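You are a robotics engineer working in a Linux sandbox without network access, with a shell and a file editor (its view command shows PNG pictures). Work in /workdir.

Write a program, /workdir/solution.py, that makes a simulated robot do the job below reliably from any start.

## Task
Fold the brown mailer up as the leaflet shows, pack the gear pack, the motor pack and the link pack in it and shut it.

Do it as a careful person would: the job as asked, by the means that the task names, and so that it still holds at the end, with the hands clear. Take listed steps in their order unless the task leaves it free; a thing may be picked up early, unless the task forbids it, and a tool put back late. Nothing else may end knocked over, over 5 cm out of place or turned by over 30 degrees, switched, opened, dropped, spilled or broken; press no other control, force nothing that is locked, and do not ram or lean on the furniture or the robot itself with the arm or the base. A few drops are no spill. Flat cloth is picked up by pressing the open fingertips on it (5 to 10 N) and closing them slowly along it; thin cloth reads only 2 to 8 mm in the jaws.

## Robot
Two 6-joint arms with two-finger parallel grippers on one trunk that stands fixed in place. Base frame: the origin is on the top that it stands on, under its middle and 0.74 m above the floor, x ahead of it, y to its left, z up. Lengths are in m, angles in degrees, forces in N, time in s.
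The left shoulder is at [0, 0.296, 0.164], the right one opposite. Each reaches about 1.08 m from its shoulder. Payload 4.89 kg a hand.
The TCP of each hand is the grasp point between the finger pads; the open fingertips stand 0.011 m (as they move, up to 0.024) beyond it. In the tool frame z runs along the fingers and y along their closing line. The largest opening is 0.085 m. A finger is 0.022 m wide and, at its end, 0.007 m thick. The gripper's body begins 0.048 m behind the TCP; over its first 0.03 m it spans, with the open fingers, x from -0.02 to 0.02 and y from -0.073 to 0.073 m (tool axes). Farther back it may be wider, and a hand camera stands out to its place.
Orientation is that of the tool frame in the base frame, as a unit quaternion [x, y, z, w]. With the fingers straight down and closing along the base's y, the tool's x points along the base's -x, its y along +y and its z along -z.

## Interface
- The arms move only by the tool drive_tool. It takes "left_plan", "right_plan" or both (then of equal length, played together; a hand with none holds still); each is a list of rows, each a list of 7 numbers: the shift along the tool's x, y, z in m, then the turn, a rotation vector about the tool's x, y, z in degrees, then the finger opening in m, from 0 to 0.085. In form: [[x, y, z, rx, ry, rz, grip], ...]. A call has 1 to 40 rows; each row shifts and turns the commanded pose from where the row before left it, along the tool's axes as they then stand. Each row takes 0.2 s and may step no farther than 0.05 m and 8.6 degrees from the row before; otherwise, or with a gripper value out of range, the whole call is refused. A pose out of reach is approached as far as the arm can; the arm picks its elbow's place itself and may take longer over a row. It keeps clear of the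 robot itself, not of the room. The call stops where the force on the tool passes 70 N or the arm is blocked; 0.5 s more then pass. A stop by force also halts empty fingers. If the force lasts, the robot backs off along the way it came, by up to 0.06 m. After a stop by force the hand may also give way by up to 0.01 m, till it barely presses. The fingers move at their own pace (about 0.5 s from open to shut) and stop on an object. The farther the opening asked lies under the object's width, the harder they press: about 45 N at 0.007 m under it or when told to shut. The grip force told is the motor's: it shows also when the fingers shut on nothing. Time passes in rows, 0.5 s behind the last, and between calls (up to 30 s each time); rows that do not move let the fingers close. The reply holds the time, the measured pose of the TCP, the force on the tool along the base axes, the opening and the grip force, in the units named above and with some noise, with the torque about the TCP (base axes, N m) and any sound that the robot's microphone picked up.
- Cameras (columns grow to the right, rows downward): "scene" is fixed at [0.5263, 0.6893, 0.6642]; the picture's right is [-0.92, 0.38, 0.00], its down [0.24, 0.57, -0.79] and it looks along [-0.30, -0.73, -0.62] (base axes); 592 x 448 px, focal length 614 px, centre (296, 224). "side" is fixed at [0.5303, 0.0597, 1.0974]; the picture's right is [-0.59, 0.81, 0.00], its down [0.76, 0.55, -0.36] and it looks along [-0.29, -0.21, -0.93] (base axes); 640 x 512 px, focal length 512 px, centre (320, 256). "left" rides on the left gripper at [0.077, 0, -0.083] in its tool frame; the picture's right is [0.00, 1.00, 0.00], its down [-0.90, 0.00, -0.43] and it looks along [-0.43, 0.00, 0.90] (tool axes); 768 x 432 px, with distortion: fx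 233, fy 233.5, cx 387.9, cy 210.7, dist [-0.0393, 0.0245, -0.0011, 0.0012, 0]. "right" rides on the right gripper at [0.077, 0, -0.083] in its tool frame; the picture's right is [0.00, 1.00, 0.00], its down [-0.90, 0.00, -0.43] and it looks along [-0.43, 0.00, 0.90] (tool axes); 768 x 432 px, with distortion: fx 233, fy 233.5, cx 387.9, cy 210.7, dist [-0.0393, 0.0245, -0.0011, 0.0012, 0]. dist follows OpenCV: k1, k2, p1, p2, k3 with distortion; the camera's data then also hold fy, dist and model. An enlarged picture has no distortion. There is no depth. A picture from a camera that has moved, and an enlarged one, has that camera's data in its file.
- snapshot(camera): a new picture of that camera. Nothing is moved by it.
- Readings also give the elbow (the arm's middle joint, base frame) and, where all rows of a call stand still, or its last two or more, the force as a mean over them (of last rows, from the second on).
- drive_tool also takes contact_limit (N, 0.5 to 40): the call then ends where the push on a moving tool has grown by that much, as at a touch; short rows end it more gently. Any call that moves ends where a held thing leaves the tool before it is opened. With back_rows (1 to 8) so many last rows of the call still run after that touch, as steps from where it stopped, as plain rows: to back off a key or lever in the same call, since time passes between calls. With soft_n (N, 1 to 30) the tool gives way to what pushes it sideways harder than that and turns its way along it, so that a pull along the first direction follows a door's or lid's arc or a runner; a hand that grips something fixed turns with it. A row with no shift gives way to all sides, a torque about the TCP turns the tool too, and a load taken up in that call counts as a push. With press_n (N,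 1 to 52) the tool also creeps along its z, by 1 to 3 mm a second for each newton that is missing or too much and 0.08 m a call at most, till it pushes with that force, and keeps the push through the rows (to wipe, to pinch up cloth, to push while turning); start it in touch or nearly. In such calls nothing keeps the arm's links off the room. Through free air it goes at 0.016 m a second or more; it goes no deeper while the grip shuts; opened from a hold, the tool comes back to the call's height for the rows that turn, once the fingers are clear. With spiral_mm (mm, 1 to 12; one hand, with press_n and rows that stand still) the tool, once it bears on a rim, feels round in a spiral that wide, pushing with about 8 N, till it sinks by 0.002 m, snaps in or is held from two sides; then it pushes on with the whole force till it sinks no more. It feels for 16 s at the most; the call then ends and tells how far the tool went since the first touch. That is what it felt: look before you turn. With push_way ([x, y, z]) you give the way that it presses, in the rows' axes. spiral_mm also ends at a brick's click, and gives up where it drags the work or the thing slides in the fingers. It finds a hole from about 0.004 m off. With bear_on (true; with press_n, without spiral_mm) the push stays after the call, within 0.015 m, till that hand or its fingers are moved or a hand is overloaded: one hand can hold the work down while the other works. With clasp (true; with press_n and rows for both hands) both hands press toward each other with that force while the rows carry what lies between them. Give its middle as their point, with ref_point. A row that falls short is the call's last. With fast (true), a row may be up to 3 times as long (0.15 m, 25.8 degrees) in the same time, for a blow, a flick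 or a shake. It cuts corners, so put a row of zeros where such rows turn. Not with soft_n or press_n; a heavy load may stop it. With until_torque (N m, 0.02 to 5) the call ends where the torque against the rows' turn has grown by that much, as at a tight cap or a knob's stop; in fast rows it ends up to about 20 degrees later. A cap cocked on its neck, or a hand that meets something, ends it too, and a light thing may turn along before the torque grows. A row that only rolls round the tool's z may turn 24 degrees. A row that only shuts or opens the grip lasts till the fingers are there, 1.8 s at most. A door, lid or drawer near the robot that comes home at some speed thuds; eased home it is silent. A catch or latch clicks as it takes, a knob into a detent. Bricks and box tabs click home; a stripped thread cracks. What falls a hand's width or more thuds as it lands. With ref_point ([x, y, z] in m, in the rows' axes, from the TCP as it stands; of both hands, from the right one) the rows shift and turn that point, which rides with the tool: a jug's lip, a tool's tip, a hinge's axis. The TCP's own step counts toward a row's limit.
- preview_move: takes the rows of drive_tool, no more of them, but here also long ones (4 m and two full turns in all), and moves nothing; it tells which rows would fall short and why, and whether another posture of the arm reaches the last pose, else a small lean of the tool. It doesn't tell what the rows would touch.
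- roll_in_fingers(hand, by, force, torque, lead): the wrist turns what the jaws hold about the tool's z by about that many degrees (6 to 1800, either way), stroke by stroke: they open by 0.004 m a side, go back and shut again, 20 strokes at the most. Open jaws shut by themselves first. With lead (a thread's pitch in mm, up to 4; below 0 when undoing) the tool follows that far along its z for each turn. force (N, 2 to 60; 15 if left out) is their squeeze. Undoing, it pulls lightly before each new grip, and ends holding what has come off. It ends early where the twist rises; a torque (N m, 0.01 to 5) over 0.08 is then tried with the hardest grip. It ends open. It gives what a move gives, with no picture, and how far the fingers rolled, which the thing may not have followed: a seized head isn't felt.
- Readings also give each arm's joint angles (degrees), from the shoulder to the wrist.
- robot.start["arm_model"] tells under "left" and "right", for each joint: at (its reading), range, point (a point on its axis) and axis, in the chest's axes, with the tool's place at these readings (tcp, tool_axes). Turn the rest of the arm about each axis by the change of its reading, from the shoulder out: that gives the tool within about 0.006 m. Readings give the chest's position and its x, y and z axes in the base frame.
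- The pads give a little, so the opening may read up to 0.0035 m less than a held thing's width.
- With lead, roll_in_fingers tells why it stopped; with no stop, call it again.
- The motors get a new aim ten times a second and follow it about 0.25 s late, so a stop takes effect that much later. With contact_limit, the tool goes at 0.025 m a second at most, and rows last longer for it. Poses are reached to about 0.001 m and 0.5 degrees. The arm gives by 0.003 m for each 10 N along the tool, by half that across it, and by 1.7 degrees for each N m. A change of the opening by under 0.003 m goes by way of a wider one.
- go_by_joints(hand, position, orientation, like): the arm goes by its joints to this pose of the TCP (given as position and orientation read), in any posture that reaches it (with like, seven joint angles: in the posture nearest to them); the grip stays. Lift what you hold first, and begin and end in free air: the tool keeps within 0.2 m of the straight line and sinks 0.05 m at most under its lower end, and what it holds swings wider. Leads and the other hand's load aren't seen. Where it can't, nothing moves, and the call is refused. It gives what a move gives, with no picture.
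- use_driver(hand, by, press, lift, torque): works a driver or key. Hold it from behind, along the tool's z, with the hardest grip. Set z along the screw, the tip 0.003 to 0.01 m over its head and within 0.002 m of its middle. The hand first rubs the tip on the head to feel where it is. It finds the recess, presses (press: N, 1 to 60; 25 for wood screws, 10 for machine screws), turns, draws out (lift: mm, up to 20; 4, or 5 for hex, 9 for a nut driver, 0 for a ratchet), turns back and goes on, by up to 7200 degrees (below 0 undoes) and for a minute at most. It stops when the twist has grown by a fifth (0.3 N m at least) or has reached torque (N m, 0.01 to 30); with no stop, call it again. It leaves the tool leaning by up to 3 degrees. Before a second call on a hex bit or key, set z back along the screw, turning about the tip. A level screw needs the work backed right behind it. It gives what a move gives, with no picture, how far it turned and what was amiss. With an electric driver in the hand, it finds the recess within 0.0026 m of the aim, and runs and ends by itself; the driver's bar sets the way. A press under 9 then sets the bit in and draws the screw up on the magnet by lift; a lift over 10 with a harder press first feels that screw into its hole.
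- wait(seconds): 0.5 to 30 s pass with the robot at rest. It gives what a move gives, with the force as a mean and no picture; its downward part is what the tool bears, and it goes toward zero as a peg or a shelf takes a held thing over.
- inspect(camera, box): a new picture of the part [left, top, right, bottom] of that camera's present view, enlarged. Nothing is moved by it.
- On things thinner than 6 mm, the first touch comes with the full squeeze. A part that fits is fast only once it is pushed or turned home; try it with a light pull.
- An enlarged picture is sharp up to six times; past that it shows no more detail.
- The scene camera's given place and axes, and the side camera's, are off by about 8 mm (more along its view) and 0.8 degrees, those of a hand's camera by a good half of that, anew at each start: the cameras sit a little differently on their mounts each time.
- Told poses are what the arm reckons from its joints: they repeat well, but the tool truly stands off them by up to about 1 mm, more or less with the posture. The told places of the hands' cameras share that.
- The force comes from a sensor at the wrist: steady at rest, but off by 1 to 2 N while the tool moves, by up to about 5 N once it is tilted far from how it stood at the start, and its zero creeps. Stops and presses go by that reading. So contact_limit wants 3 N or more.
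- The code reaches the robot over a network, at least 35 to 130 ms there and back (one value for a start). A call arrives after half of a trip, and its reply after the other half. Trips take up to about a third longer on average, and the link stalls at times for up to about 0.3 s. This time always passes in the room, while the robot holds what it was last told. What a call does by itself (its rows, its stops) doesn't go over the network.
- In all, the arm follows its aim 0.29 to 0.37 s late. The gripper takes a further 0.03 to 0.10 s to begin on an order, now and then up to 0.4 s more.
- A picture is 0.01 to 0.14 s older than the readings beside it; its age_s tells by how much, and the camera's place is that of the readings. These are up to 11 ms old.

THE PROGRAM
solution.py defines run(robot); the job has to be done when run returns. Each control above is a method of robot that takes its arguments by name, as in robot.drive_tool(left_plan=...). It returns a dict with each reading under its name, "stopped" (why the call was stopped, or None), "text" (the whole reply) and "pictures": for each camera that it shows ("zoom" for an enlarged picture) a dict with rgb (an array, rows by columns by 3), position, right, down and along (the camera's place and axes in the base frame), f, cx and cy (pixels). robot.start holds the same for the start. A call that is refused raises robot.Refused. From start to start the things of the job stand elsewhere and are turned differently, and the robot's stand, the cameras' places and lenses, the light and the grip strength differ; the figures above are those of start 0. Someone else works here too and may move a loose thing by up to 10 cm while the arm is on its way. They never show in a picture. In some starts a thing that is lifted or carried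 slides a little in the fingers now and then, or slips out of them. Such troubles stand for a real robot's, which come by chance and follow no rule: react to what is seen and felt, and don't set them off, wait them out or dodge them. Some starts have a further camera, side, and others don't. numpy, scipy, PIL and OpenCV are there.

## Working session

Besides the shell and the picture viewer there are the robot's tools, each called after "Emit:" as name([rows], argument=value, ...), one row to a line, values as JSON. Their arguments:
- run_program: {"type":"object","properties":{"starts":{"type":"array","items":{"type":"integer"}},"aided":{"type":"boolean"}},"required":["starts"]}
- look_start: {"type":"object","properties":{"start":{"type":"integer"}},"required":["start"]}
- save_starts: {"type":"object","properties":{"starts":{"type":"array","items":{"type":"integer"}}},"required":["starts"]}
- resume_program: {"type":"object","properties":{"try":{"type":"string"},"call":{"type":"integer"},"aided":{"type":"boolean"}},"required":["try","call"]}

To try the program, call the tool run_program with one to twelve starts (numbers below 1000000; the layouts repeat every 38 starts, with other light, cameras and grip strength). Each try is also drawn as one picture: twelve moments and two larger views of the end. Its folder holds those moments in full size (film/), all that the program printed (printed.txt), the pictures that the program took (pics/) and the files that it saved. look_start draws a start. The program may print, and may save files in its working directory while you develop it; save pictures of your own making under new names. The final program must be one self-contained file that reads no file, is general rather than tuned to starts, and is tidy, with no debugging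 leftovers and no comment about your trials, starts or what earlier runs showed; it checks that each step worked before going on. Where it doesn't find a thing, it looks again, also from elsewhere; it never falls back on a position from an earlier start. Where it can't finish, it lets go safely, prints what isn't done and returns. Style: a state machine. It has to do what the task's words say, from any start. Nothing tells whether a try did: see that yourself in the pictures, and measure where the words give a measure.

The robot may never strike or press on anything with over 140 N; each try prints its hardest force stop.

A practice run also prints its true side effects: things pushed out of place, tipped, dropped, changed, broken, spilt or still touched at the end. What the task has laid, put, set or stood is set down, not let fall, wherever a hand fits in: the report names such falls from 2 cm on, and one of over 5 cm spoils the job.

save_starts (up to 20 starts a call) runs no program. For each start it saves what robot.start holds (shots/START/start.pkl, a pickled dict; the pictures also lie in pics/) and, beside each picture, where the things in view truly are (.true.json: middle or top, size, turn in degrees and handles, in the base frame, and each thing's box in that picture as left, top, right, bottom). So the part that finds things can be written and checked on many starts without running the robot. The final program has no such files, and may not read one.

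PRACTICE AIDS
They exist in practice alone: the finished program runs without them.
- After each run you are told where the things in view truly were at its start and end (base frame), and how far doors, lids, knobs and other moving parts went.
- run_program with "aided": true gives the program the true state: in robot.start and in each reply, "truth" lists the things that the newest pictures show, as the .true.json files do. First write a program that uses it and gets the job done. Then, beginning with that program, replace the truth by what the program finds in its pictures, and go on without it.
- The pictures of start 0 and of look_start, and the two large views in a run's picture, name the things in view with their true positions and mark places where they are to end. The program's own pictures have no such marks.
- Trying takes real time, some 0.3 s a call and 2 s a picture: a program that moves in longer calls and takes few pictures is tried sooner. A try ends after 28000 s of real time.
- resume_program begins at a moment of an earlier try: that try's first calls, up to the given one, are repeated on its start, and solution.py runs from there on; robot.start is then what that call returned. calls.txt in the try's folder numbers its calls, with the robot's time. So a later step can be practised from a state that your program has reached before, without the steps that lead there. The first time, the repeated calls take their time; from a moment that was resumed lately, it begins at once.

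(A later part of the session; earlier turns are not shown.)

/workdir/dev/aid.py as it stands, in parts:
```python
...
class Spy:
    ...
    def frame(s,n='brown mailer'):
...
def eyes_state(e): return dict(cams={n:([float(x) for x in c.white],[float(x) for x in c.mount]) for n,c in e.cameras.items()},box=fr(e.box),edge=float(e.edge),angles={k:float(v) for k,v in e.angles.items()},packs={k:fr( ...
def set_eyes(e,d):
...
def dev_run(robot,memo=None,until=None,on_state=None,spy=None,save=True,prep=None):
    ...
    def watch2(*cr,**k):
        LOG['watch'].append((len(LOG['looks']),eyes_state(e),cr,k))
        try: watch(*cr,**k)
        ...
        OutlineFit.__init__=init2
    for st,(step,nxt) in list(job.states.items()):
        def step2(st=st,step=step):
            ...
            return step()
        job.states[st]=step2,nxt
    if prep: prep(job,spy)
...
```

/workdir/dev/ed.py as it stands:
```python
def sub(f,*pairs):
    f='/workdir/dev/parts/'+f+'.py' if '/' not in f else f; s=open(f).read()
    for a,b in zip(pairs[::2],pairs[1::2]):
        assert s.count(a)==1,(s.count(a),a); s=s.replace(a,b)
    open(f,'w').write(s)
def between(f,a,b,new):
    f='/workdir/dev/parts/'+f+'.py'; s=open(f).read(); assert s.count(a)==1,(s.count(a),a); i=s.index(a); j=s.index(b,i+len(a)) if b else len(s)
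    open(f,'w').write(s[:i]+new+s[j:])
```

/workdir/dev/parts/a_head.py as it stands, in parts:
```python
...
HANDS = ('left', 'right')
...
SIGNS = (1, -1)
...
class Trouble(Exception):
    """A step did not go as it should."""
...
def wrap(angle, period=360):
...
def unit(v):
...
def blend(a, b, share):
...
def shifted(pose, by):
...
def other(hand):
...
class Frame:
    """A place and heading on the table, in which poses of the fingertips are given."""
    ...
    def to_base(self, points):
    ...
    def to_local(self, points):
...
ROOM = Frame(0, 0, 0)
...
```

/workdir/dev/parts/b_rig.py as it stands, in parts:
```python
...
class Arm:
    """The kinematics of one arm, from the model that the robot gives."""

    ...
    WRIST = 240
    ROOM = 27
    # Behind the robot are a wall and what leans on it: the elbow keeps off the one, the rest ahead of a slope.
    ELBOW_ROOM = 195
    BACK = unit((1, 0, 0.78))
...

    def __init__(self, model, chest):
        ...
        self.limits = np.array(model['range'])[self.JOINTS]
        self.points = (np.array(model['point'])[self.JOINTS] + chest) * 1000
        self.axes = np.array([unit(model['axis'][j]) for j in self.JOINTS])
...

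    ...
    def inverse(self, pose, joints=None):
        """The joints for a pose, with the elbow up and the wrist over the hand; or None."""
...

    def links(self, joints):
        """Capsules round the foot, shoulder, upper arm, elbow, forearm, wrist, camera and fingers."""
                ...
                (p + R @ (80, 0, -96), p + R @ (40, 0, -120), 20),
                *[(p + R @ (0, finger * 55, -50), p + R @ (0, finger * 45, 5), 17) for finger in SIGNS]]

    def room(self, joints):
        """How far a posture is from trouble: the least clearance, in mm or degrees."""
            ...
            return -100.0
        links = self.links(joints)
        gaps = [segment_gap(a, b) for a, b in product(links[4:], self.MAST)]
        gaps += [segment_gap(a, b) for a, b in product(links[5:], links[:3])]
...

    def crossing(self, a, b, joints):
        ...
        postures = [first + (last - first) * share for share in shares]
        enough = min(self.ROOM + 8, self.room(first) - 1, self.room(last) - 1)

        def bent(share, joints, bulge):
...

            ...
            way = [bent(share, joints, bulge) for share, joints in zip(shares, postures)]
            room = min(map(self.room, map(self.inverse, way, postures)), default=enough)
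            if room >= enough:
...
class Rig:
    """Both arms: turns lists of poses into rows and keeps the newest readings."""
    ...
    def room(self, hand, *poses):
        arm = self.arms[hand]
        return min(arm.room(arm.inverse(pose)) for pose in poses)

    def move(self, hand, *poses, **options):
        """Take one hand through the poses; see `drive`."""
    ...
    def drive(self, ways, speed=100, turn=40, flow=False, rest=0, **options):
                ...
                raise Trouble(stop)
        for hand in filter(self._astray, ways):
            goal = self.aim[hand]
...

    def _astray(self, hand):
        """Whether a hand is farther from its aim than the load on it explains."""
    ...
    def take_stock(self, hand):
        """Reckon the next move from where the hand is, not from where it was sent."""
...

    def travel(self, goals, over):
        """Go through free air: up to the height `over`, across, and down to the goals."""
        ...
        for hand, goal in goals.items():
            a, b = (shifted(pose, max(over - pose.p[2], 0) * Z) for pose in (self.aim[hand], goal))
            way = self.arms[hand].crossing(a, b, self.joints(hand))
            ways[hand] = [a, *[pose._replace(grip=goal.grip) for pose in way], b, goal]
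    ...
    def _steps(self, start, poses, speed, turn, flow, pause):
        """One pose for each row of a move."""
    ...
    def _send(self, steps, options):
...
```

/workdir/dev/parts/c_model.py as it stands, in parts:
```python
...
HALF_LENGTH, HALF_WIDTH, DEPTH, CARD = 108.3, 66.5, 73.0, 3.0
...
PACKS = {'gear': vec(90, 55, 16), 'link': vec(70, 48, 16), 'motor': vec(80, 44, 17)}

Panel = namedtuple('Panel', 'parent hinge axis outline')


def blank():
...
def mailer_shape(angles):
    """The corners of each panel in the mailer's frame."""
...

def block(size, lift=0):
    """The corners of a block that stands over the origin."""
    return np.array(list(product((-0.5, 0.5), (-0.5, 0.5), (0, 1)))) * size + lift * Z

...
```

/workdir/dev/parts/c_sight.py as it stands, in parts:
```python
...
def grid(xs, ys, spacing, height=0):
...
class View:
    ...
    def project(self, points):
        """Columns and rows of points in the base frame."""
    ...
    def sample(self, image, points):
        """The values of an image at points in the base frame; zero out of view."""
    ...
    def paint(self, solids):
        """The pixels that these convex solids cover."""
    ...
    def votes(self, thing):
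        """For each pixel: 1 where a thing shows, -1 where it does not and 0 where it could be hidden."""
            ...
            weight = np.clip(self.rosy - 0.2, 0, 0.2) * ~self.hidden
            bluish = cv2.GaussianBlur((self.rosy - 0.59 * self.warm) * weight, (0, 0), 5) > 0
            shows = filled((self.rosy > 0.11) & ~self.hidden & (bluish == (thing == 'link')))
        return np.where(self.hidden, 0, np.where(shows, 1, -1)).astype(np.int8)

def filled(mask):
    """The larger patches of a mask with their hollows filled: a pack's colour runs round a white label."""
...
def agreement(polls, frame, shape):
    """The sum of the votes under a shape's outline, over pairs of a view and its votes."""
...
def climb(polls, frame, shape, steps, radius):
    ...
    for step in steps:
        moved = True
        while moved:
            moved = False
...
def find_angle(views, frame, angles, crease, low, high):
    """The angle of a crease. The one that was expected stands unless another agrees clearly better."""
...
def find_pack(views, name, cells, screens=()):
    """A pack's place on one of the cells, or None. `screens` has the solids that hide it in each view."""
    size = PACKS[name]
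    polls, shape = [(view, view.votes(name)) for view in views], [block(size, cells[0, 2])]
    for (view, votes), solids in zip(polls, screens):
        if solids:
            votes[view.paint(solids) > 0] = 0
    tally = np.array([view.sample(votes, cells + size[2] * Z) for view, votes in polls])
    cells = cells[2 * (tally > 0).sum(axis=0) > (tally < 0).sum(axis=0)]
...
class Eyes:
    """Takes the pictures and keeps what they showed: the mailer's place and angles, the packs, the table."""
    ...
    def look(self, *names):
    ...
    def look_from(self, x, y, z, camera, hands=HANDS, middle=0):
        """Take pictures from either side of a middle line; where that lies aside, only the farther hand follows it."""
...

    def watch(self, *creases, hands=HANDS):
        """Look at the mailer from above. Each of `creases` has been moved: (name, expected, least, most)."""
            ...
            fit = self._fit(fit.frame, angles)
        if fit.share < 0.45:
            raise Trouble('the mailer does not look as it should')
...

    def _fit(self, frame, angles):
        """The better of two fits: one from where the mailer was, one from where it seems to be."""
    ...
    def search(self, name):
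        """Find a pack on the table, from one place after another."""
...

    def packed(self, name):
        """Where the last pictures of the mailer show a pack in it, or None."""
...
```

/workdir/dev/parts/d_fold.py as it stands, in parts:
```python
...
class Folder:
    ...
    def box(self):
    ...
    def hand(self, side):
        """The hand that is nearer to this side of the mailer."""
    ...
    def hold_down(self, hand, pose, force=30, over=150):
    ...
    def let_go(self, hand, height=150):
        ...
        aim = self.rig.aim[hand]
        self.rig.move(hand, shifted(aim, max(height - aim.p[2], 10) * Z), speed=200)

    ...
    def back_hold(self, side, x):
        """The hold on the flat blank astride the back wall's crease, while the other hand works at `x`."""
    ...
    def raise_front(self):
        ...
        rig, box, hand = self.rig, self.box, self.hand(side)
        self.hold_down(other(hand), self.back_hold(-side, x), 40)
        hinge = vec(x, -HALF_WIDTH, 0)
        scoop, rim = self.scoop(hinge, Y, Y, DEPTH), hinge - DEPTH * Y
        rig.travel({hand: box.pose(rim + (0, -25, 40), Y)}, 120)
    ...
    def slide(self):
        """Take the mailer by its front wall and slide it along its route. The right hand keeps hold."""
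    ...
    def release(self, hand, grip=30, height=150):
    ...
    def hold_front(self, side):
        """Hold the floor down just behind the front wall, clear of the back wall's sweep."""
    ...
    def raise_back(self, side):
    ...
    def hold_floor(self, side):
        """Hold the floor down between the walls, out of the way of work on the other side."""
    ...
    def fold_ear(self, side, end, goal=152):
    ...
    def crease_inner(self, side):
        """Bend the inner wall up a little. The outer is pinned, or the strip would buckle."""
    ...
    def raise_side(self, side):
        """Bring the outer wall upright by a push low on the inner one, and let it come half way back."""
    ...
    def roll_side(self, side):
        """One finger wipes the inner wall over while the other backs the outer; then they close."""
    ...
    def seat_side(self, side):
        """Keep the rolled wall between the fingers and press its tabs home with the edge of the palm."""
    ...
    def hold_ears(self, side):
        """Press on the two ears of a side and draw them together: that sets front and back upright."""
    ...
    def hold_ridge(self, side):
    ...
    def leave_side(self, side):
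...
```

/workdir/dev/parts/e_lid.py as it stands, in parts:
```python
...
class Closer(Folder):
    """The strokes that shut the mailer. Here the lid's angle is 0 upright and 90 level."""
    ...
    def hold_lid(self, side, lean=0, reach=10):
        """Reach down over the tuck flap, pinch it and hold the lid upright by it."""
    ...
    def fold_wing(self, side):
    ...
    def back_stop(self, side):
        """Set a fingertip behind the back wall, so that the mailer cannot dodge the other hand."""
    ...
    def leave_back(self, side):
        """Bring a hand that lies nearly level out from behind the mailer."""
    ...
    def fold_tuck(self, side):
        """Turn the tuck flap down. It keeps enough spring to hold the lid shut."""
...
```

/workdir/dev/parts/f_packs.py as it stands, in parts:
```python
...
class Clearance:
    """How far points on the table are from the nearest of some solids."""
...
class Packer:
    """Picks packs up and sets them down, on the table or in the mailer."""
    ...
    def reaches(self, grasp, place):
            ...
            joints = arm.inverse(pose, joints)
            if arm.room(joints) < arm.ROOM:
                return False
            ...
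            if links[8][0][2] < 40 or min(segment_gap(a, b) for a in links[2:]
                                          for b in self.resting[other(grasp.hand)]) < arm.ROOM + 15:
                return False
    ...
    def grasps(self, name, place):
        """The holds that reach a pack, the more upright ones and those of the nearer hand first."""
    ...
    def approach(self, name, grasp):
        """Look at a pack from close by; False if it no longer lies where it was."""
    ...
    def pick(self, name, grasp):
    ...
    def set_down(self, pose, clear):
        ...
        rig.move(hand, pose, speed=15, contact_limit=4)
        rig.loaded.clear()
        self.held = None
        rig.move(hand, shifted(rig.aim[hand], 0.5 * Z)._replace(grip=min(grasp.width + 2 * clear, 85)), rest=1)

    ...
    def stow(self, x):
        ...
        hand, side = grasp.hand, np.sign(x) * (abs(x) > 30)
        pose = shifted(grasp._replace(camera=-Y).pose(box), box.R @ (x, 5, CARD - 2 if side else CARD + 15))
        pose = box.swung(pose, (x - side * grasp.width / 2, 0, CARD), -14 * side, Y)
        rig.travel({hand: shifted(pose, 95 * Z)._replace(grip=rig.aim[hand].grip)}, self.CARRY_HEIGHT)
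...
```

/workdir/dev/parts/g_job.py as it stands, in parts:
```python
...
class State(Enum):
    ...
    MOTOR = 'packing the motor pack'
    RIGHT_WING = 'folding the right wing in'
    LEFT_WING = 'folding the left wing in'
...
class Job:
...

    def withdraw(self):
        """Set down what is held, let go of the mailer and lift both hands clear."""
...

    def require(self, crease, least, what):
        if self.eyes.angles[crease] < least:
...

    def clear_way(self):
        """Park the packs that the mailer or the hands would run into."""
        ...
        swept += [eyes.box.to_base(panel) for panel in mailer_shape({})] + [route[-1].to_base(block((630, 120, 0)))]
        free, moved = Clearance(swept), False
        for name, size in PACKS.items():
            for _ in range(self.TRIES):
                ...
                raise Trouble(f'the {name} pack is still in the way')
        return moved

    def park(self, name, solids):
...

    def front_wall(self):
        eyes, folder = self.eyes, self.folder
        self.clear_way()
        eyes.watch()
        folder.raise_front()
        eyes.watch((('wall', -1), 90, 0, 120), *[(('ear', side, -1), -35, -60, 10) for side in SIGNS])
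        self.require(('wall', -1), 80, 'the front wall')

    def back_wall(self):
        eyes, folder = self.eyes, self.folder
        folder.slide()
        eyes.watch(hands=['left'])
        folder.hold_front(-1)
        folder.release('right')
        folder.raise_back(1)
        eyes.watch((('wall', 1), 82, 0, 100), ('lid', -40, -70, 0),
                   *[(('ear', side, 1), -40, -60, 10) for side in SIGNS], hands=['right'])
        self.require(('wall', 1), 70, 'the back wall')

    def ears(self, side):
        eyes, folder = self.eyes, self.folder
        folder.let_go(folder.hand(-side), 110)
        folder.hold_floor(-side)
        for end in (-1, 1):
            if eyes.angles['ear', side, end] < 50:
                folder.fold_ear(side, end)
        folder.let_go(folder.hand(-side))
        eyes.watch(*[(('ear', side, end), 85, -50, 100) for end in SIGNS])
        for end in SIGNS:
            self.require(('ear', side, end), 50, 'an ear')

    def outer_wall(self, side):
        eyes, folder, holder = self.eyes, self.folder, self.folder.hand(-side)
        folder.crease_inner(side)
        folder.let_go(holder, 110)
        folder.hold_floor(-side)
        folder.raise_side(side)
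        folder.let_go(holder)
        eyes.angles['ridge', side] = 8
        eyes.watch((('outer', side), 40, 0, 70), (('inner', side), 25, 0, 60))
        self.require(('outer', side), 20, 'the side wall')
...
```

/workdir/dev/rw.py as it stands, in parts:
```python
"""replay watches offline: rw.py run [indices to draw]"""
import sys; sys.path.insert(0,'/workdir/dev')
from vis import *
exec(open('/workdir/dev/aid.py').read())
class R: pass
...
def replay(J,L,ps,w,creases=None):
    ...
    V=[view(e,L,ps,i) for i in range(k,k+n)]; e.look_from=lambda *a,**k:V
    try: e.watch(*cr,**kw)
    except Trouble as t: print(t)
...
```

```bash
cd /workdir && cat dev/vis.py | cut -c1-220 | head -30; cat > /tmp/t24.py <<'EOF'
import sys,glob; sys.path.insert(0,'/workdir/dev')
from rw import *
for d in sorted(glob.glob('/workdir/runs/028_*')):
    run=d.split('/')[-1]; J,L,ps=load(run); e=J.eyes; out=[]
    import io,contextlib
    for w in range(9,len(L['watch'])):
        if L['watch'][w][2] and L['watch'][w][2][0][0]=='lid': break
        if L['watch'][w][0]+2>len(ps): break
        with contextlib.redirect_stdout(io.StringIO()): V=replay(J,L,ps,w)
        s=''
        for n in PACKS:
            f=e.packed(n); t=L['looks'][L['watch'][w][0]+1][2].get(n+' pack'); tp=e.box.to_local(np.array(t['centre'])*1000); inside=abs(tp[0])<100 and abs(tp[1])<66
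            if f: s+=n[0]+('%.0f'%np.linalg.norm(e.box.to_local(f.origin)[:2]-tp[:2]) if inside else 'FALSE')
            elif inside: s+=n[0]+'MISS'
        out.append(f'{w}:{s}')
    print(run,*out)
EOF
python3 /tmp/t24.py
```

```text
"""offline vision harness"""
import sys,glob,json,pickle; sys.path.insert(0,'/workdir/dev')
for _f in sorted(glob.glob('/workdir/dev/parts/[a-h]_*.py')): exec(compile(open(_f).read(),_f,'exec'),globals())
np.set_printoptions(precision=2,suppress=True,linewidth=220)
def things(s):
    th={}
    for f in glob.glob(f'/workdir/shots/{s%38}/pics/*.true.json'):
        for t in json.load(open(f))['things']: th[t['name']]=t
    return th
def tframe(t): return Frame(t['centre'][0]*1000,t['centre'][1]*1000,t['yaw'])
def pic(f):
    d=json.load(open(f[:-4]+'.json')); d['rgb']=cv2.imread(f)[...,::-1].copy(); d['name']=f[:-4].split('_')[-1]; d['file']=f; return d
def pics(run): return [pic(f) for f in sorted(glob.glob(f'/workdir/runs/{run}/pics/*.png')) if '/000_' not in f]
def hand_pose(p,grip=85):
    A=np.array([p['right'],p['down'],p['along']]).T; T=np.array([(0,1,0),(-.9026,0,-.4305),(-.4305,0,.9026)]).T; R=A@T.T
    return Pose(np.array(p['position'])*1000-R@(77,0,-83),R,grip)
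def mkviews(ps,cams,grip=85):
    out=[]
    for p in ps:
        v=View(p,cams.setdefault(p['name'],Camera()),hand_pose(p,grip) if p['name'] in HANDS else None); v.rgb=p['rgb']; out.append(v)
    return out
def overlay(v,solids,match=None,k=1):
    im=cv2.resize(v.rgb[...,::-1].copy(),None,fx=k,fy=k,interpolation=cv2.INTER_CUBIC)
    h=cv2.resize(v.hidden.astype(np.uint8),None,fx=k,fy=k)>0; im[h]=im[h]*0.7+(60,0,40)
    for s in solids:
        P=np.vstack([np.linspace(a,b,6) for a,b in zip(s,np.roll(s,-1,0))]); cv2.polylines(im,[np.rint((np.clip(v.project(P),-3e3,3e3)+.5)*k*8-4).astype(np.int32)],True,(0,255,0),1,cv2.LINE_AA,3)
    if match is not None:
        for e in match[2]: cv2.circle(im,tuple(np.rint((e+.5)*k-.5).astype(int)),1,(0,0,255),-1)
    return im
def sheet(ims,cols=2,f='/tmp/a.png'):
028_start38 9: 10:g4 11:g4 12:g4l15 13:g3lMISSm15
028_start39 9: 10:g2 11:g2l3 12:g1l14m9
028_start41 9: 10:g4 11:g4l8 12:g4l8m11
028_start43 9: 10:g2 11:g1l3 12:g1l4m2
028_start47 9: 10:
028_start55 9: 10: 11:g2 12:g2l10mFALSE
028_start63 9:
028_start68 9: 10:g2 11:g1l11 12:g1l14m11
028_start72 9: 10:g2 11:g3l3 12:g2l6m2
028_start74 9: 10:g2 11:g2l4 12:g3l11m2
```

```bash
cd /workdir && cat > /tmp/t25.py <<'EOF'
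import sys,glob; sys.path.insert(0,'/workdir/dev')
from rw import *
ims=[]
for run,w in(('028_start55',12),('028_start38',13),('028_start68',12)):
    J,L,ps=load(run); e=J.eyes; V=replay(J,L,ps,w)
    for v in V:
        c=v.project(e.box.to_base([[0,0,10]]))[0].astype(int); sl=np.s_[c[1]-45:c[1]+55,c[0]-55:c[0]+55]
        m=np.zeros_like(v.rgb); m[v.votes('gear')>0]=(255,0,0); m[v.votes('motor')>0]=(0,0,255); m[v.votes('link')>0]+=np.array((0,255,0),np.uint8)
        ims+=[cv2.resize(np.hstack([v.rgb[...,::-1][sl],m[sl]]),None,fx=3,fy=3,interpolation=cv2.INTER_NEAREST)]
sheet(ims)
EOF
python3 /tmp/t25.py
```

```text
12 [ 1.  -0.1] -0.6
13 [ 0.1 -1.3] -0.2 RBE=82/90 LBE=82/90
12 [-0.6 -0.9] 0.2 RBE=81/90
```

View /tmp/a.png

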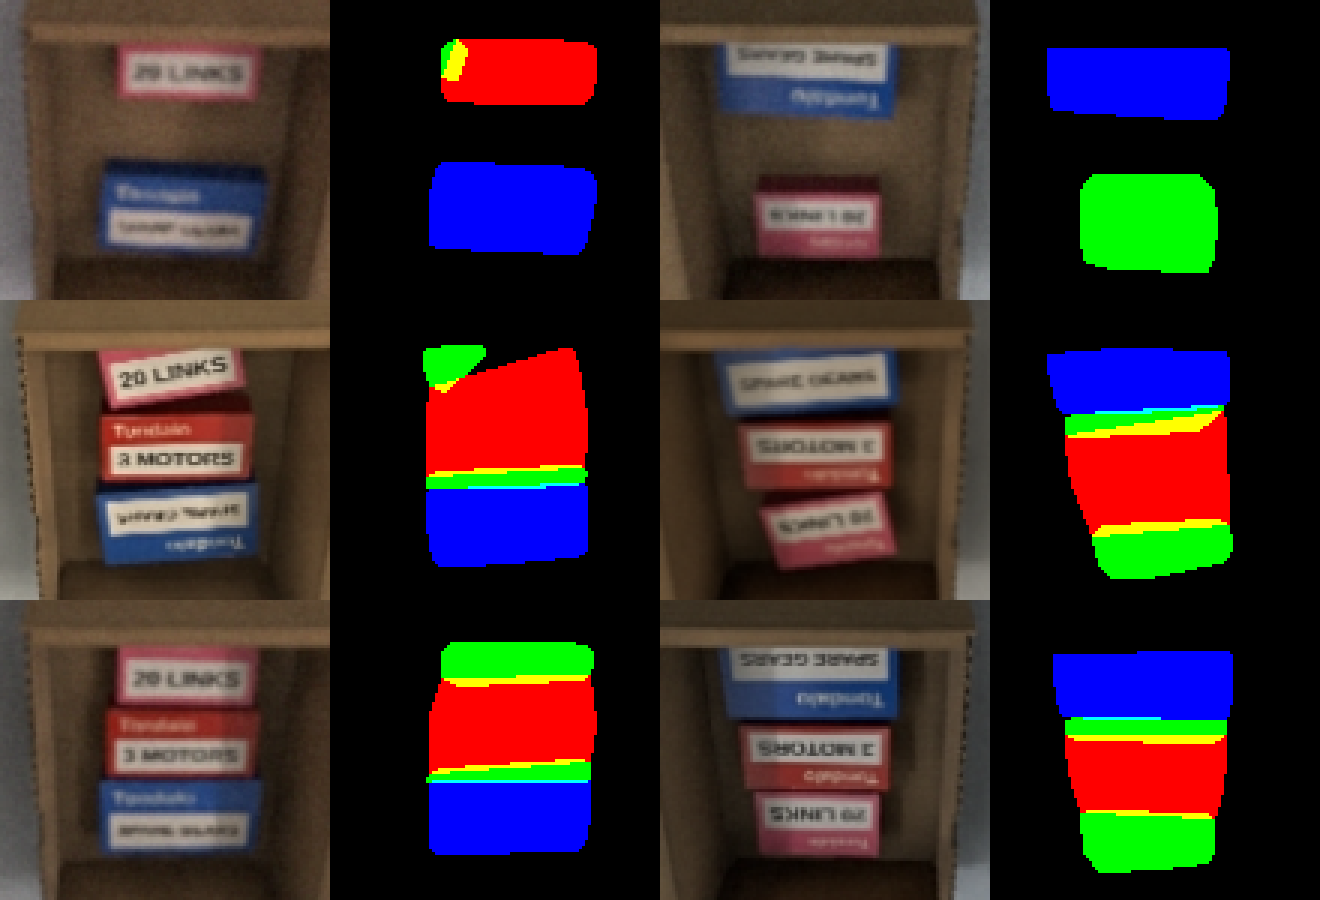

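```bash
cd /workdir && cat > /tmp/t26.py <<'EOF'
import sys,glob; sys.path.insert(0,'/workdir/dev')
from rw import *
for d in sorted(glob.glob('/workdir/runs/02[578]_*')):
    run=d.split('/')[-1]; J,L,ps=load(run); e=J.eyes; H={}
    set_eyes(e,L['states'][1]['eyes'])
    for i in range(min(len(L['looks']),len(ps))):
        v=view(e,L,ps,i); T=L['looks'][i][2]
        if 'brown mailer' not in T: continue
        B=tframe(T['brown mailer'])
        for n in('link','motor'):
            t=T.get(n+' pack')
            if not t: continue
            F=tframe(t); tp=B.to_local(F.origin); inside=abs(tp[0])<100 and abs(tp[1])<66
            m=(v.paint([F.to_base(block(PACKS[n]))])>0); k=m&(v.rosy>0.2)&~v.hidden
            if m.sum()>150 and k.sum()>0.3*m.sum(): H.setdefault((n,inside),[]).append(np.degrees(np.arctan2(v.warm[k].mean(),v.rosy[k].mean())))
    print(run,*[f"{n[0]}{'in' if i else ''}:{min(H[n,i]):.0f}-{max(H[n,i]):.0f}" for n,i in sorted(H)])
print('threshold',np.degrees(np.arctan2(1,.59)))
EOF
python3 /tmp/t26.py
```

```text
025_start0 l:50-51 m:65-66
025_start19 l:49-53 m:65-65
025_start34 l:50-51 m:63-64
025_start6 l:50-52 m:64-67
027_start0 l:50-52 m:65-66
027_start22 l:49-51 lin:53-58 m:63-66 min:63-68
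027_start34 l:50-51 m:63-65
027_start7 l:51-53 lin:54-60 m:64-66 min:61-69
028_start38 l:50-52 lin:59-61 m:66-67 min:61-68
028_start39 l:50-52 lin:57-58 m:66-68 min:60-66
028_start41 l:50-52 lin:57-58 m:63-66 min:62-66
028_start43 l:50-52 lin:54-59 m:65-66 min:61-65
028_start47 l:50-51 m:64-66
028_start55 l:48-51 lin:57-58 m:65-65
028_start63 l:51-52 m:64-67
028_start68 l:48-52 lin:57-62 m:63-66 min:61-67
028_start72 l:50-51 lin:54-59 m:64-66 min:61-64
028_start74 l:49-51 lin:53-59 m:64-66 min:59-64
threshold 59.4593951503185
```

```bash
cd /workdir && for r in runs/028_* runs/027_*; do echo -n "${r##*_}: "; grep -E "heard" $r/printed.txt | sed -E 's/^([0-9]+) [0-9]+s ([a-z_]+) .*heard: ([^|]*)\|.*/\1 \2 \3;/' | tr '\n' ' ' | cut -c1-200; echo; done | grep -v '^$'; echo; for r in runs/028_*; do sed 's/ *$//' $r/printed.txt | grep -oE "^[0-9]+ [0-9]+s [a-z_]+" | cut -d' ' -f3 | sort | uniq -c | awk '$2~/pry|rub_up|seat_side/{printf "%s=%s ",$2,$1}'; echo -n "| "; done
```

```text
start38: 175 seat_side click, click ; 201 seat_side click, click ; 
start39: 165 seat_side click, click ; 186 seat_side click, click ; 
start41: 174 seat_side click, click ; 195 seat_side click, click ; 
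start43: 153 seat_side click, click ; 173 seat_side click, click ; 
start47: 167 seat_side click, click ; 
start55: 172 seat_side click, click ; 190 roll_side click, click ; 
start63: 172 seat_side click, click ; 195 seat_side click, click ; 
start68: 183 seat_side click, click ; 204 seat_side click, click ; 
start72: 162 seat_side click, click ; 185 seat_side click, click ; 
start74: 174 seat_side click, click ; 195 seat_side click, click ; 
start0: 178 seat_side click, click ; 199 seat_side click, click ; 
start22: 165 seat_side click, click ; 208 seat_side click, click ; 
start34: 159 seat_side click, click ; 180 seat_side click, click ; 
start7: 168 seat_side click, click ; 189 seat_side click, click ; 

rub_up=20 seat_side=16 | rub_up=18 seat_side=8 | pry=5 rub_up=20 seat_side=9 | rub_up=18 seat_side=10 | rub_up=18 seat_side=90 | pry=5 rub_up=18 seat_side=9 | pry=5 rub_up=18 seat_side=9 | rub_up=18 seat_side=9 | pry=5 rub_up=20 seat_side=10 | pry=5 rub_up=20 seat_side=9 | 
```

```bash
cd /workdir && cat > /tmp/e5.py <<'EOF'
from ed import *
sub('b_rig',"""        self.points = (np.array(model['point'])""","""        self.limits[2] = np.clip(self.limits[2], -self.ELBOW_FOLD, self.ELBOW_FOLD)
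        self.points = (np.array(model['point'])""","    ROOM = 27\n","    ROOM = 27\n    ELBOW_FOLD = 160\n",
"def links(self, joints):","def links(self, joints, grip=85):",
"*[(p + R @ (0, finger * 55, -50), p + R @ (0, finger * 45, 5), 17) for finger in SIGNS]]",
"*[(p + R @ (0, finger * (30 + 0.3 * grip), -50), p + R @ (0, finger * (2 + grip / 2), 5), 29)\n                  for finger in SIGNS]]",
"def room(self, joints):","def room(self, joints, grip=85):","links = self.links(joints)\n        gaps","links = self.links(joints, grip)\n        gaps",
"return min(arm.room(arm.inverse(pose)) for pose in poses)","return min(arm.room(arm.inverse(pose), pose.grip) for pose in poses)",
"""        enough = min(self.ROOM + 8, self.room(first) - 1, self.room(last) - 1)
""","""        room_at = partial(self.room, grip=b.grip)
        enough = min(self.ROOM + 8, room_at(first) - 1, room_at(last) - 1)
""","room = min(map(self.room, map(","room = min(map(room_at, map(",
"""            a, b = (shifted(pose, max(over - pose.p[2], 0) * Z) for pose in (self.aim[hand], goal))
""","""            a, b = self.overhead(hand, self.aim[hand], over), self.overhead(hand, goal, over)
""","    def travel(",'''    def overhead(self, hand, pose, height):
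        """The pose lifted to a height: straight up or, if the arm's shoulder is in the way, outward too."""
        out = unit((pose.p - self.arms[hand].points[1]) * (1, 1, 0))
        lifted = [shifted(pose, max(height - pose.p[2], 0) * (Z + slope * out)) for slope in (0, 0.25, 0.5)]
        enough = min(Arm.ROOM, self.room(hand, pose) - 1)
        return next((top for top in lifted if self.room(hand, top, blend(pose, top, 0.5)) >= enough), lifted[0])

    def travel(''')
between('b_rig',"        for hand in filter(self._astray, ways):","    def _astray(",'''        for hand in ways:
            self._settle(hand)
        return False

    def _settle(self, hand):
        """Make up for what a hand has fallen short by."""
        goal = self.aim[hand]
        for _ in range(3):
            if not self._astray(hand):
                return
            self.take_stock(hand)
            if self._send({hand: self._steps(self.aim[hand], [goal], 60, 30, False, False)[:40]}, {}):
                break
        self.take_stock(hand)
        raise Trouble(f'the {hand} hand fell short of its aim')

''')
sub('d_fold',"self.rig.move(hand, shifted(aim, max(height - aim.p[2], 10) * Z), speed=200)","self.rig.move(hand, self.rig.overhead(hand, aim, max(height, aim.p[2] + 10)), speed=200)",
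"""        self.hold_down(other(hand), self.back_hold(-side, x), 40)
""","""        self.hold_down(other(hand), self.back_hold(-side, x), 40)
        self.eyes.confirm(hand)
""")
sub('c_sight',"""            bluish = cv2.GaussianBlur((self.rosy - 0.59 * self.warm) * weight, (0, 0), 5) > 0
            shows = filled((self.rosy > 0.11) & ~self.hidden & (bluish == (thing == 'link')))
""","""            pink = cv2.GaussianBlur((self.rosy - 0.625 * self.warm) * weight, (0, 0), 5) > 0
            shows = filled((self.rosy > 0.11) & ~self.hidden & {'link': pink, 'motor': ~pink, 'either': True}[thing])
""","    def _fit(",'''    def confirm(self, hand):
        """Make sure that nobody has moved the mailer since the last look."""
        self.views = self.look(hand)
        fit = self._fit(self.box, self.angles)
        if np.linalg.norm(fit.frame.origin - self.box.origin) > 7 or abs(wrap(fit.frame.yaw - self.box.yaw)) > 3:
            raise Trouble('the mailer has been moved')

    def _fit(''')
between('c_sight',"    def packed(",None,'''    def filling(self, name):
        """How much of the mailer's floor the last pictures show in a pack's colour, in units of that pack's top.

        In the shade of the walls, red and pink cannot be told apart.
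        """
        spacing, (length, width, height) = 3, PACKS[name]
        cells = self.box.to_base(grid((-99, 100), (-63, 64), spacing, CARD + height))
        shows = [view.sample(view.votes(name if name == 'gear' else 'either'), cells) > 0 for view in self.views]
        return np.any(shows, axis=0).sum() * spacing ** 2 / (length * width)


''')
sub('f_packs',"""        pose = shifted(grasp._replace(camera=-Y).pose(box), box.R @ (x, 5, CARD - 2 if side else CARD + 15))
""","""        berth = Frame(*box.to_base((x, 5, 0))[:2], box.yaw - 90 * grasp.camera[0])
        pose = shifted(grasp.pose(berth), (CARD - 2 if side else CARD + 15) * Z)
""","""        rig.loaded.clear()
        self.held = None
""","""        if rig.pose(hand).p[2] > pose.p[2] + 16:
            raise Trouble('something is in the way of the pack')
        rig.loaded.clear()
        self.held = None
""","if arm.room(joints) < arm.ROOM:","if arm.room(joints, min(pose.grip + 20, 85)) < arm.ROOM:","< arm.ROOM + 15:","< arm.ROOM + 12:")
between('g_job',"    RIGHT_WING = ","    def withdraw(",'''    LID = 'raising the lid'
    RIGHT_WING = 'folding the right wing in'
    LEFT_WING = 'folding the left wing in'
    SHUT = 'tucking the lid in'
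    DONE = 'done'


def walls_bent(end):
    return [Bend(('wall', end), 86 - 4 * end, 75 - 5 * end), *[Bend('lid', -42)] * (end > 0),
            *[Bend(('ear', side, end), -40) for side in SIGNS]]


def ears_bent(side):
    return [Bend(('ear', side, end), 85, 50) for end in SIGNS]


def strip_bent(side, outer, ridge, inner, least):
    return [Bend(('outer', side), outer, least), Bend(('ridge', side), ridge), Bend(('inner', side), inner)]


class Job:
    """Each state does one step and checks it. Success leads to the next state, trouble to another try."""

    TRIES = 4

    def __init__(self, robot):
        self.rig = Rig(robot)
        self.eyes = Eyes(self.rig)
        self.folder = Closer(self.rig, self.eyes)
        self.packer = Packer(self.rig, self.eyes)
        self.fillings = {}
        # For each state: its step, the creases as that should leave them, and the next state.
        self.states = {
            State.SURVEY: (self.eyes.survey, [], State.FRONT_WALL),
            State.FRONT_WALL: (self.front_wall, walls_bent(-1), State.BACK_WALL),
            State.BACK_WALL: (self.back_wall, walls_bent(1), State.RIGHT_EARS),
            State.RIGHT_EARS: (partial(self.ears, 1), ears_bent(1), State.LEFT_EARS),
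            State.LEFT_EARS: (partial(self.ears, -1), ears_bent(-1), State.LEFT_OUTER),
            State.LEFT_OUTER: (partial(self.outer_wall, -1), strip_bent(-1, 45, 7, 22, 20), State.RIGHT_OUTER),
            State.RIGHT_OUTER: (partial(self.outer_wall, 1), strip_bent(1, 45, 7, 22, 20), State.RIGHT_INNER),
            State.RIGHT_INNER: (partial(self.inner_wall, 1), strip_bent(1, 90, 90, 90, 90), State.LEFT_INNER),
            State.LEFT_INNER: (partial(self.inner_wall, -1), strip_bent(-1, 90, 90, 90, 90), State.GEAR),
            State.GEAR: (partial(self.pack, 'gear'), [], State.LINK),
            State.LINK: (partial(self.pack, 'link'), [], State.MOTOR),
            State.MOTOR: (partial(self.pack, 'motor'), [], State.LID),
            State.LID: (partial(self.folder.raise_lid, 1), [Bend('lid', 5, -18)], State.RIGHT_WING),
            State.RIGHT_WING: (partial(self.wing, 1), [Bend(('wing', 1), 92, 65)], State.LEFT_WING),
            State.LEFT_WING: (partial(self.wing, -1), [Bend(('wing', -1), 92, 65)], State.SHUT),
            State.SHUT: (self.shut, [Bend('lid', 90, 83), Bend('tuck', 90, 75)], State.DONE)}

    def run(self, state=State.SURVEY):
        failures = 0
        while state is not State.DONE:
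            step, bends, following = self.states[state]
            try:
                if not failures or not bends or self.flaw(bends):
                    step()
                    flaw = bends and self.flaw(bends)
                    if flaw:
                        raise Trouble(flaw)
                state, failures = following, 0
            except Trouble as trouble:
                print(f'Trouble with {state.value}: {trouble}')
                failures += 1
                self.withdraw()
                if failures == self.TRIES:
                    left = list(State)[list(State).index(state):-1]
                    print('Not done:', ', '.join(state.value for state in left))
                    return
        print('The mailer is folded, packed and shut.')

    def flaw(self, bends):
        """Look at the mailer, and tell which crease is not bent far enough, if any."""
        self.eyes.watch(*bends)
        for crease, _, least in bends:
            if self.eyes.angles[crease] < least:
                return f'the crease {crease} stands at only {self.eyes.angles[crease]:.0f} degrees'
        return None

''')
between('g_job',"    def require(","    def clear_way(","")
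between('g_job',"    def front_wall(",None,'''    def front_wall(self):
        if self.clear_way():
            self.eyes.watch()
        self.folder.raise_front()

    def back_wall(self):
        folder = self.folder
        folder.slide()
        self.eyes.watch(hands=['left'])
        folder.hold_front(-1)
        folder.release('right')
        folder.raise_back(1)
        folder.let_go('left')

    def ears(self, side):
        folder = self.folder
        folder.hold_floor(-side)
        for end in (-1, 1):
            if self.eyes.angles['ear', side, end] < 50:
                folder.fold_ear(side, end)
        folder.let_go(folder.hand(-side))

    def outer_wall(self, side):
        folder, holder = self.folder, self.folder.hand(-side)
        folder.crease_inner(side)
        folder.let_go(holder, 110)
        folder.hold_floor(-side)
        folder.raise_side(side)
        folder.let_go(holder)

    def inner_wall(self, side):
        folder = self.folder
        if self.eyes.angles['outer', -side] == 90:
            folder.hold_ridge(-side)
        else:
            folder.hold_ears(-side)
        folder.roll_side(side)
        folder.let_go(folder.hand(-side), 170)
        folder.seat_side(side)
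        folder.leave_side(side)

    def pack(self, name):
        eyes, packer = self.eyes, self.packer
        if name in self.fillings:
            eyes.watch()
        before = self.fillings.setdefault(name, eyes.filling(name))
        for _ in range(2 * self.TRIES):
            if eyes.filling(name) > before + 0.5:
                return
            if not eyes.packs[name]:
                eyes.search(name)
            grasp = next((grasp for grasp in packer.grasps(name, eyes.packs[name]) if grasp.fits_in), None)
            if not grasp:
                self.park(name, [eyes.box.to_base(block((400, 340, 0)))])
            elif packer.approach(name, grasp):
                packer.pick(name, grasp)
                packer.stow(packer.BERTHS[name])
                eyes.watch()
        raise Trouble(f'the {name} pack is not in the mailer')

    def wing(self, side):
        folder = self.folder
        folder.hold_lid(-side)
        folder.fold_wing(side)
        folder.release(folder.hand(-side), 40, 320)

    def shut(self):
        folder = self.folder
        folder.back_stop(-1)
        if self.eyes.angles['tuck'] < 40:
            folder.fold_tuck(1)
        folder.shut(1)
        folder.leave_back(-1)


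''')
EOF
PYTHONPATH=dev python3 /tmp/e5.py; grep -n "find_angle" -A8 dev/parts/c_sight.py | sed -n 1,9p
```

```text
197:def find_angle(views, frame, angles, crease, low, high):
198-    """The angle of a crease. The one that was expected stands unless another agrees clearly better."""
199-    polls = [(view, view.votes('mailer')) for view in views]
200-    return max(np.r_[angles[crease], np.arange(low, high + 1, 4)],
201-               key=lambda angle: agreement(polls, frame, mailer_shape({**angles, crease: angle}))
202-               - 2 * abs(angle - angles[crease]) - 100 * (angle != angles[crease]))
203-
204-
205-def find_pack(views, name, cells, screens=()):
```

```bash
cd /workdir && cat > /tmp/e6.py <<'EOF'
from ed import *
between('c_sight',"def find_angle(","    size = PACKS[name]\n    polls, shape",'''def find_angles(views, frame, expected, former):
    """The angles, after some creases were moved from `former`: those expected, unless others agree clearly better."""
    polls = [(view, view.votes('mailer')) for view in views]

    def best(angles, changes):
        def score(change):
            doubt = sum(100 + 2 * abs(angle - angles[crease]) for crease, angle in change.items())
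            return agreement(polls, frame, mailer_shape(angles | change)) - doubt

        return angles | max([{}, *changes], key=score)

    found = best(expected, [former])
    for crease, was in former.items():
        low, high = sorted((was, expected[crease]))
        found = best(found, [{crease: angle} for angle in np.arange(low - 20, high + 16, 4)
                             if abs(angle - found[crease]) > 17])
    return found


def find_pack(views, name, cells):
    """A pack's place on one of the cells, or None."""
''')
sub('c_sight',"""[block(size, cells[0, 2])]
    for (view, votes), solids in zip(polls, screens):
        if solids:
            votes[view.paint(solids) > 0] = 0
""","[block(size)]\n")
sub('c_model',"def block(size, lift=0):","def block(size):"," * size + lift * Z"," * size",
"Panel = namedtuple('Panel', 'parent hinge axis outline')\n","Panel = namedtuple('Panel', 'parent hinge axis outline')\nBend = namedtuple('Bend', 'crease expected least', defaults=[-180])\n")
between('c_sight',"    def watch(","        if fit.share < 0.45:",'''    def watch(self, *bends, hands=HANDS):
        """Look at the mailer from above, after these bends have been made."""
        expected = self.angles | {bend.crease: bend.expected for bend in bends}
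        x, y, _ = self.box.origin
        lid_stands = 60 < expected['wall', 1] + expected['lid'] < 150
        place = (x + 45, 215, 290) if lid_stands else (max(x, 315) - 30, 180, 220)
        self.views = self.look_from(*place, 90, hands, np.clip(y, -60, 60))
        fit = self._fit(self.box, expected)
        angles = find_angles(self.views, fit.frame, fit.angles, {bend.crease: self.angles[bend.crease] for bend in bends})
        if angles != fit.angles:
            fit = self._fit(fit.frame, angles)
''')
sub('g_job',"f'the crease {crease} stands","f'a crease stands","""        if self.clear_way():
            self.eyes.watch()
""","""        self.clear_way()
        self.eyes.watch()
""","        free, moved = Clearance(swept), False\n","        free = Clearance(swept)\n","                moved = True\n","","        return moved\n","")
sub('/workdir/dev/aid.py',"for st,(step,nxt) in list(job.states.items()):","for st,(step,bn,nxt) in list(job.states.items()):","job.states[st]=step2,nxt","job.states[st]=step2,bn,nxt",
"eyes_state(e),cr,k))","eyes_state(e),[tuple(c) for c in cr],k))")
sub('/workdir/dev/rw.py',"try: e.watch(*cr,**kw)","try: e.watch(*[Bend(*c[:2]) for c in cr],**kw)")
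EOF
PYTHONPATH=dev python3 /tmp/e6.py; cat > /tmp/t27.py <<'EOF'
import sys,glob,io,contextlib; sys.path.insert(0,'/workdir/dev')
from rw import *
# for each state: flaw() on the pictures from before the step (must fail) and after it (must pass)
for d in sorted(glob.glob('/workdir/runs/'+sys.argv[1]+'_*')):
    run=d.split('/')[-1]; J,L,ps=load(run); e=J.eyes; out=[]; fill=[]
    key={('wall',-1):'FRONT_WALL',('wall',1):'BACK_WALL',('ear',1,1):'RIGHT_EARS',('ear',-1,1):'LEFT_EARS'}
    seen=set()
    for w,(k,st,cr,kw) in enumerate(L['watch']):
        if k+2>len(ps): break
        with contextlib.redirect_stdout(io.StringIO()):
            if not cr:
                if w>8 and 'LID' not in seen: replay(J,L,ps,w); fill.append('%.1f/%.1f'%(e.filling('gear'),e.filling('motor')))
                continue
            c=cr[0]; s=key.get(c[0])
            if c[0][0]=='outer': s=('RIGHT' if c[0][1]>0 else 'LEFT')+('_INNER' if c[1]==90 else '_OUTER')
            names=[x[0] for x in cr]
            if not s: s='SHUT' if 'tuck' in names else 'RIGHT_WING' if ('wing',1) in names else 'LEFT_WING' if ('wing',-1) in names else 'LID'
            if s in seen: continue
            seen.add(s); B=J.states[State[s]][1]
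            replay(J,L,ps,w,B); bad=[(short(b.crease),round(e.angles[b.crease])) for b in B if e.angles[b.crease]<b.least+(2 if b.least!=90 else 0)]
            if bad: out.append(f'{s} AFTER {bad}')
            k0,_,cr0,kw0=L['watch'][w-1]; L['watch'][w-1]=(k0,st,cr0,kw0); replay(J,L,ps,w-1,B)
            if all(e.angles[b.crease]>=b.least for b in B): out.append(f'{s} BEFORE passes')
            elif max(abs(e.angles[b.crease]-st['angles'][b.crease]) for b in B)>15 and 'INNER' not in s: out.append(f'{s} BEFORE '+str([(short(b.crease),round(e.angles[b.crease])) for b in B]))
    print(run,*fill,*out)
EOF
python3 /tmp/t27.py 028 | cut -c1-330
```

```text
028_start38 1.3/0.0 1.3/0.0 1.3/1.6 1.1/3.0
028_start39 1.2/0.0 1.2/1.7 1.1/2.7
028_start41 1.3/0.0 1.3/1.5 1.1/2.6 SHUT BEFORE [('L', 2), ('TF', 109)]
028_start43 1.3/0.0 1.3/1.6 1.1/2.8
028_start47 0.0/0.0 0.0/0.0
028_start55 0.0/0.0 1.2/0.0 1.2/1.6
028_start63
028_start68 1.2/0.0 1.2/1.8 1.1/2.7
028_start72 1.3/0.0 1.3/1.5 1.1/2.6
028_start74 1.3/0.0 1.2/1.5 1.1/2.7 RIGHT_OUTER BEFORE [('ROW', 0), ('RWT', -9), ('RIW', 0)] RIGHT_INNER BEFORE passes
```

```bash
cd /workdir && cat > /tmp/e7.py <<'EOF'
from ed import *
sub('c_sight',"doubt = sum(100 + 2 * abs(angle - angles[crease]) for crease, angle in change.items())","doubt = max((100 + abs(angle - angles[crease]) for crease, angle in change.items()), default=0)")
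sub('g_job',"""        if self.eyes.angles['tuck'] < 40:
            folder.fold_tuck(1)
""","""        if not self.tuck_creased:
            folder.fold_tuck(1)
            self.tuck_creased = True
""","        self.fillings = {}\n","        self.fillings, self.tuck_creased = {}, False\n")
EOF
PYTHONPATH=dev python3 /tmp/e7.py; python3 /tmp/t27.py 02[78] | cut -c1-200 | grep -E "BEFORE|AFTER"; dev/scan DONE 25 10;  dev/scanrep 25 10; grep -h END /tmp/scan/{25,10}.txt | cut -c1-130; grep -v "pk \|^ *$" /tmp/scan/33.txt | grep -B1 -A1 "crease_inner R" | cut -c1-150 | head; grep WARN -B1 /tmp/scan/33.txt | grep -v '^--' | cut -c1-140 | sed 's/  */ /g' | paste - - | grep -E ": -?[0-9]\b|: -" | cut -c1-250
```

```text
027_start0 1.2/0.0 1.3/0.0 1.2/0.0 1.3/0.0 LEFT_OUTER BEFORE [('LOW', 0), ('LWT', 14), ('LIW', -15)] RIGHT_OUTER BEFORE [('ROW', 0), ('RWT', 12), ('RIW', -17)]
027_start22 0.0/0.0 1.3/0.0 1.3/1.7 1.2/3.2 SHUT AFTER [('L', 80)] SHUT BEFORE [('L', 2), ('TF', 71)]
027_start7 1.2/0.0 1.3/1.6 1.2/3.1 RIGHT_WING AFTER [('RLW', 61)]
028_start41 1.3/0.0 1.3/1.5 1.1/2.6 SHUT BEFORE [('L', 2), ('TF', 109)]
028_start74 1.3/0.0 1.2/1.5 1.1/2.7 RIGHT_OUTER BEFORE [('ROW', 0), ('RWT', -9), ('RIW', 0)] RIGHT_INNER BEFORE passes
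25 SHUT 282 {'tucking the lid in: the lid does not go down': 1}  | END brown(368,-3,2,-92,0) gear (348,-53,11,-1,0) motor(346,2,12,179,0) link (341,51,11,-180,0) FW=85 BW=91 L=84 TF=94 LFE=90 LBE=9
END brown(306,-12,2,106,0) gear (273,-391,8,79,0) motor(375,-401,8,-90,0) link (401,400,8,180,0)
== RIGHT_OUTER 125
126 240s crease_inner R(274.0,9.9,40.0) F(0,0,-0) w0   | 
127 242s hold_down L(160.8,0.1,35.2) F(0,-0,-0) w60   | 
--
140 263s pry R(268.2,10.1,60.1) F(0,-0,0) w45   | RWT=1 RIW=20
141 265s crease_inner R(285.2,10.1,25.0) F(-0,-0,-0) w0   | 
142 266s let_go L(161.1,0.2,92.0) F(-0,0,0) w60   | 
57 92s raise_back R(58.0,291.2,-86.0) F(-0,-0,-0) w0 | 	 pk 32.5 22.6 left pada|base 4.4, left padb|base 4.4 WARN {'right w2-table': -20}
136 256s pry R(261.2,10.1,45.1) F(-0,0,-0) w45 | 	 pk 32.4 6.2 left pada|right outer wall 8.1, left padb|right outer wall 8.1 WARN {'right cam-sh': -23}
137 257s pry R(255.2,10.1,21.1) F(-0,0,-0) w45 | 	 pk 32.4 4.2 left pada|right outer wall 8.1, left padb|right outer wall 8.1 WARN {'right cam-sh': -12}
138 259s pry R(231.2,10.1,21.1) F(-0,0,-0) w45 | 	 pk 32.4 1.3 left pada|right outer wall 8.1, left padb|right outer wall 8.1 WARN {'right cam-sh': -3}
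141 265s crease_inner R(285.2,10.1,25.0) F(-0,-0,-0) w0 | 	 pk 32.4 6.2 left pada|right outer wall 8.1, left padb|right outer wall 8.1 WARN {'right cam-sh': 8}Traceback (most recent call last):
  File "/workdir/dev/scanrep", line 6, in <module>
    for k,v in eval(l).items():
               ~~~~^^^
  File "<string>", line 1, in <module>
NameError: name 'np' is not defined
```

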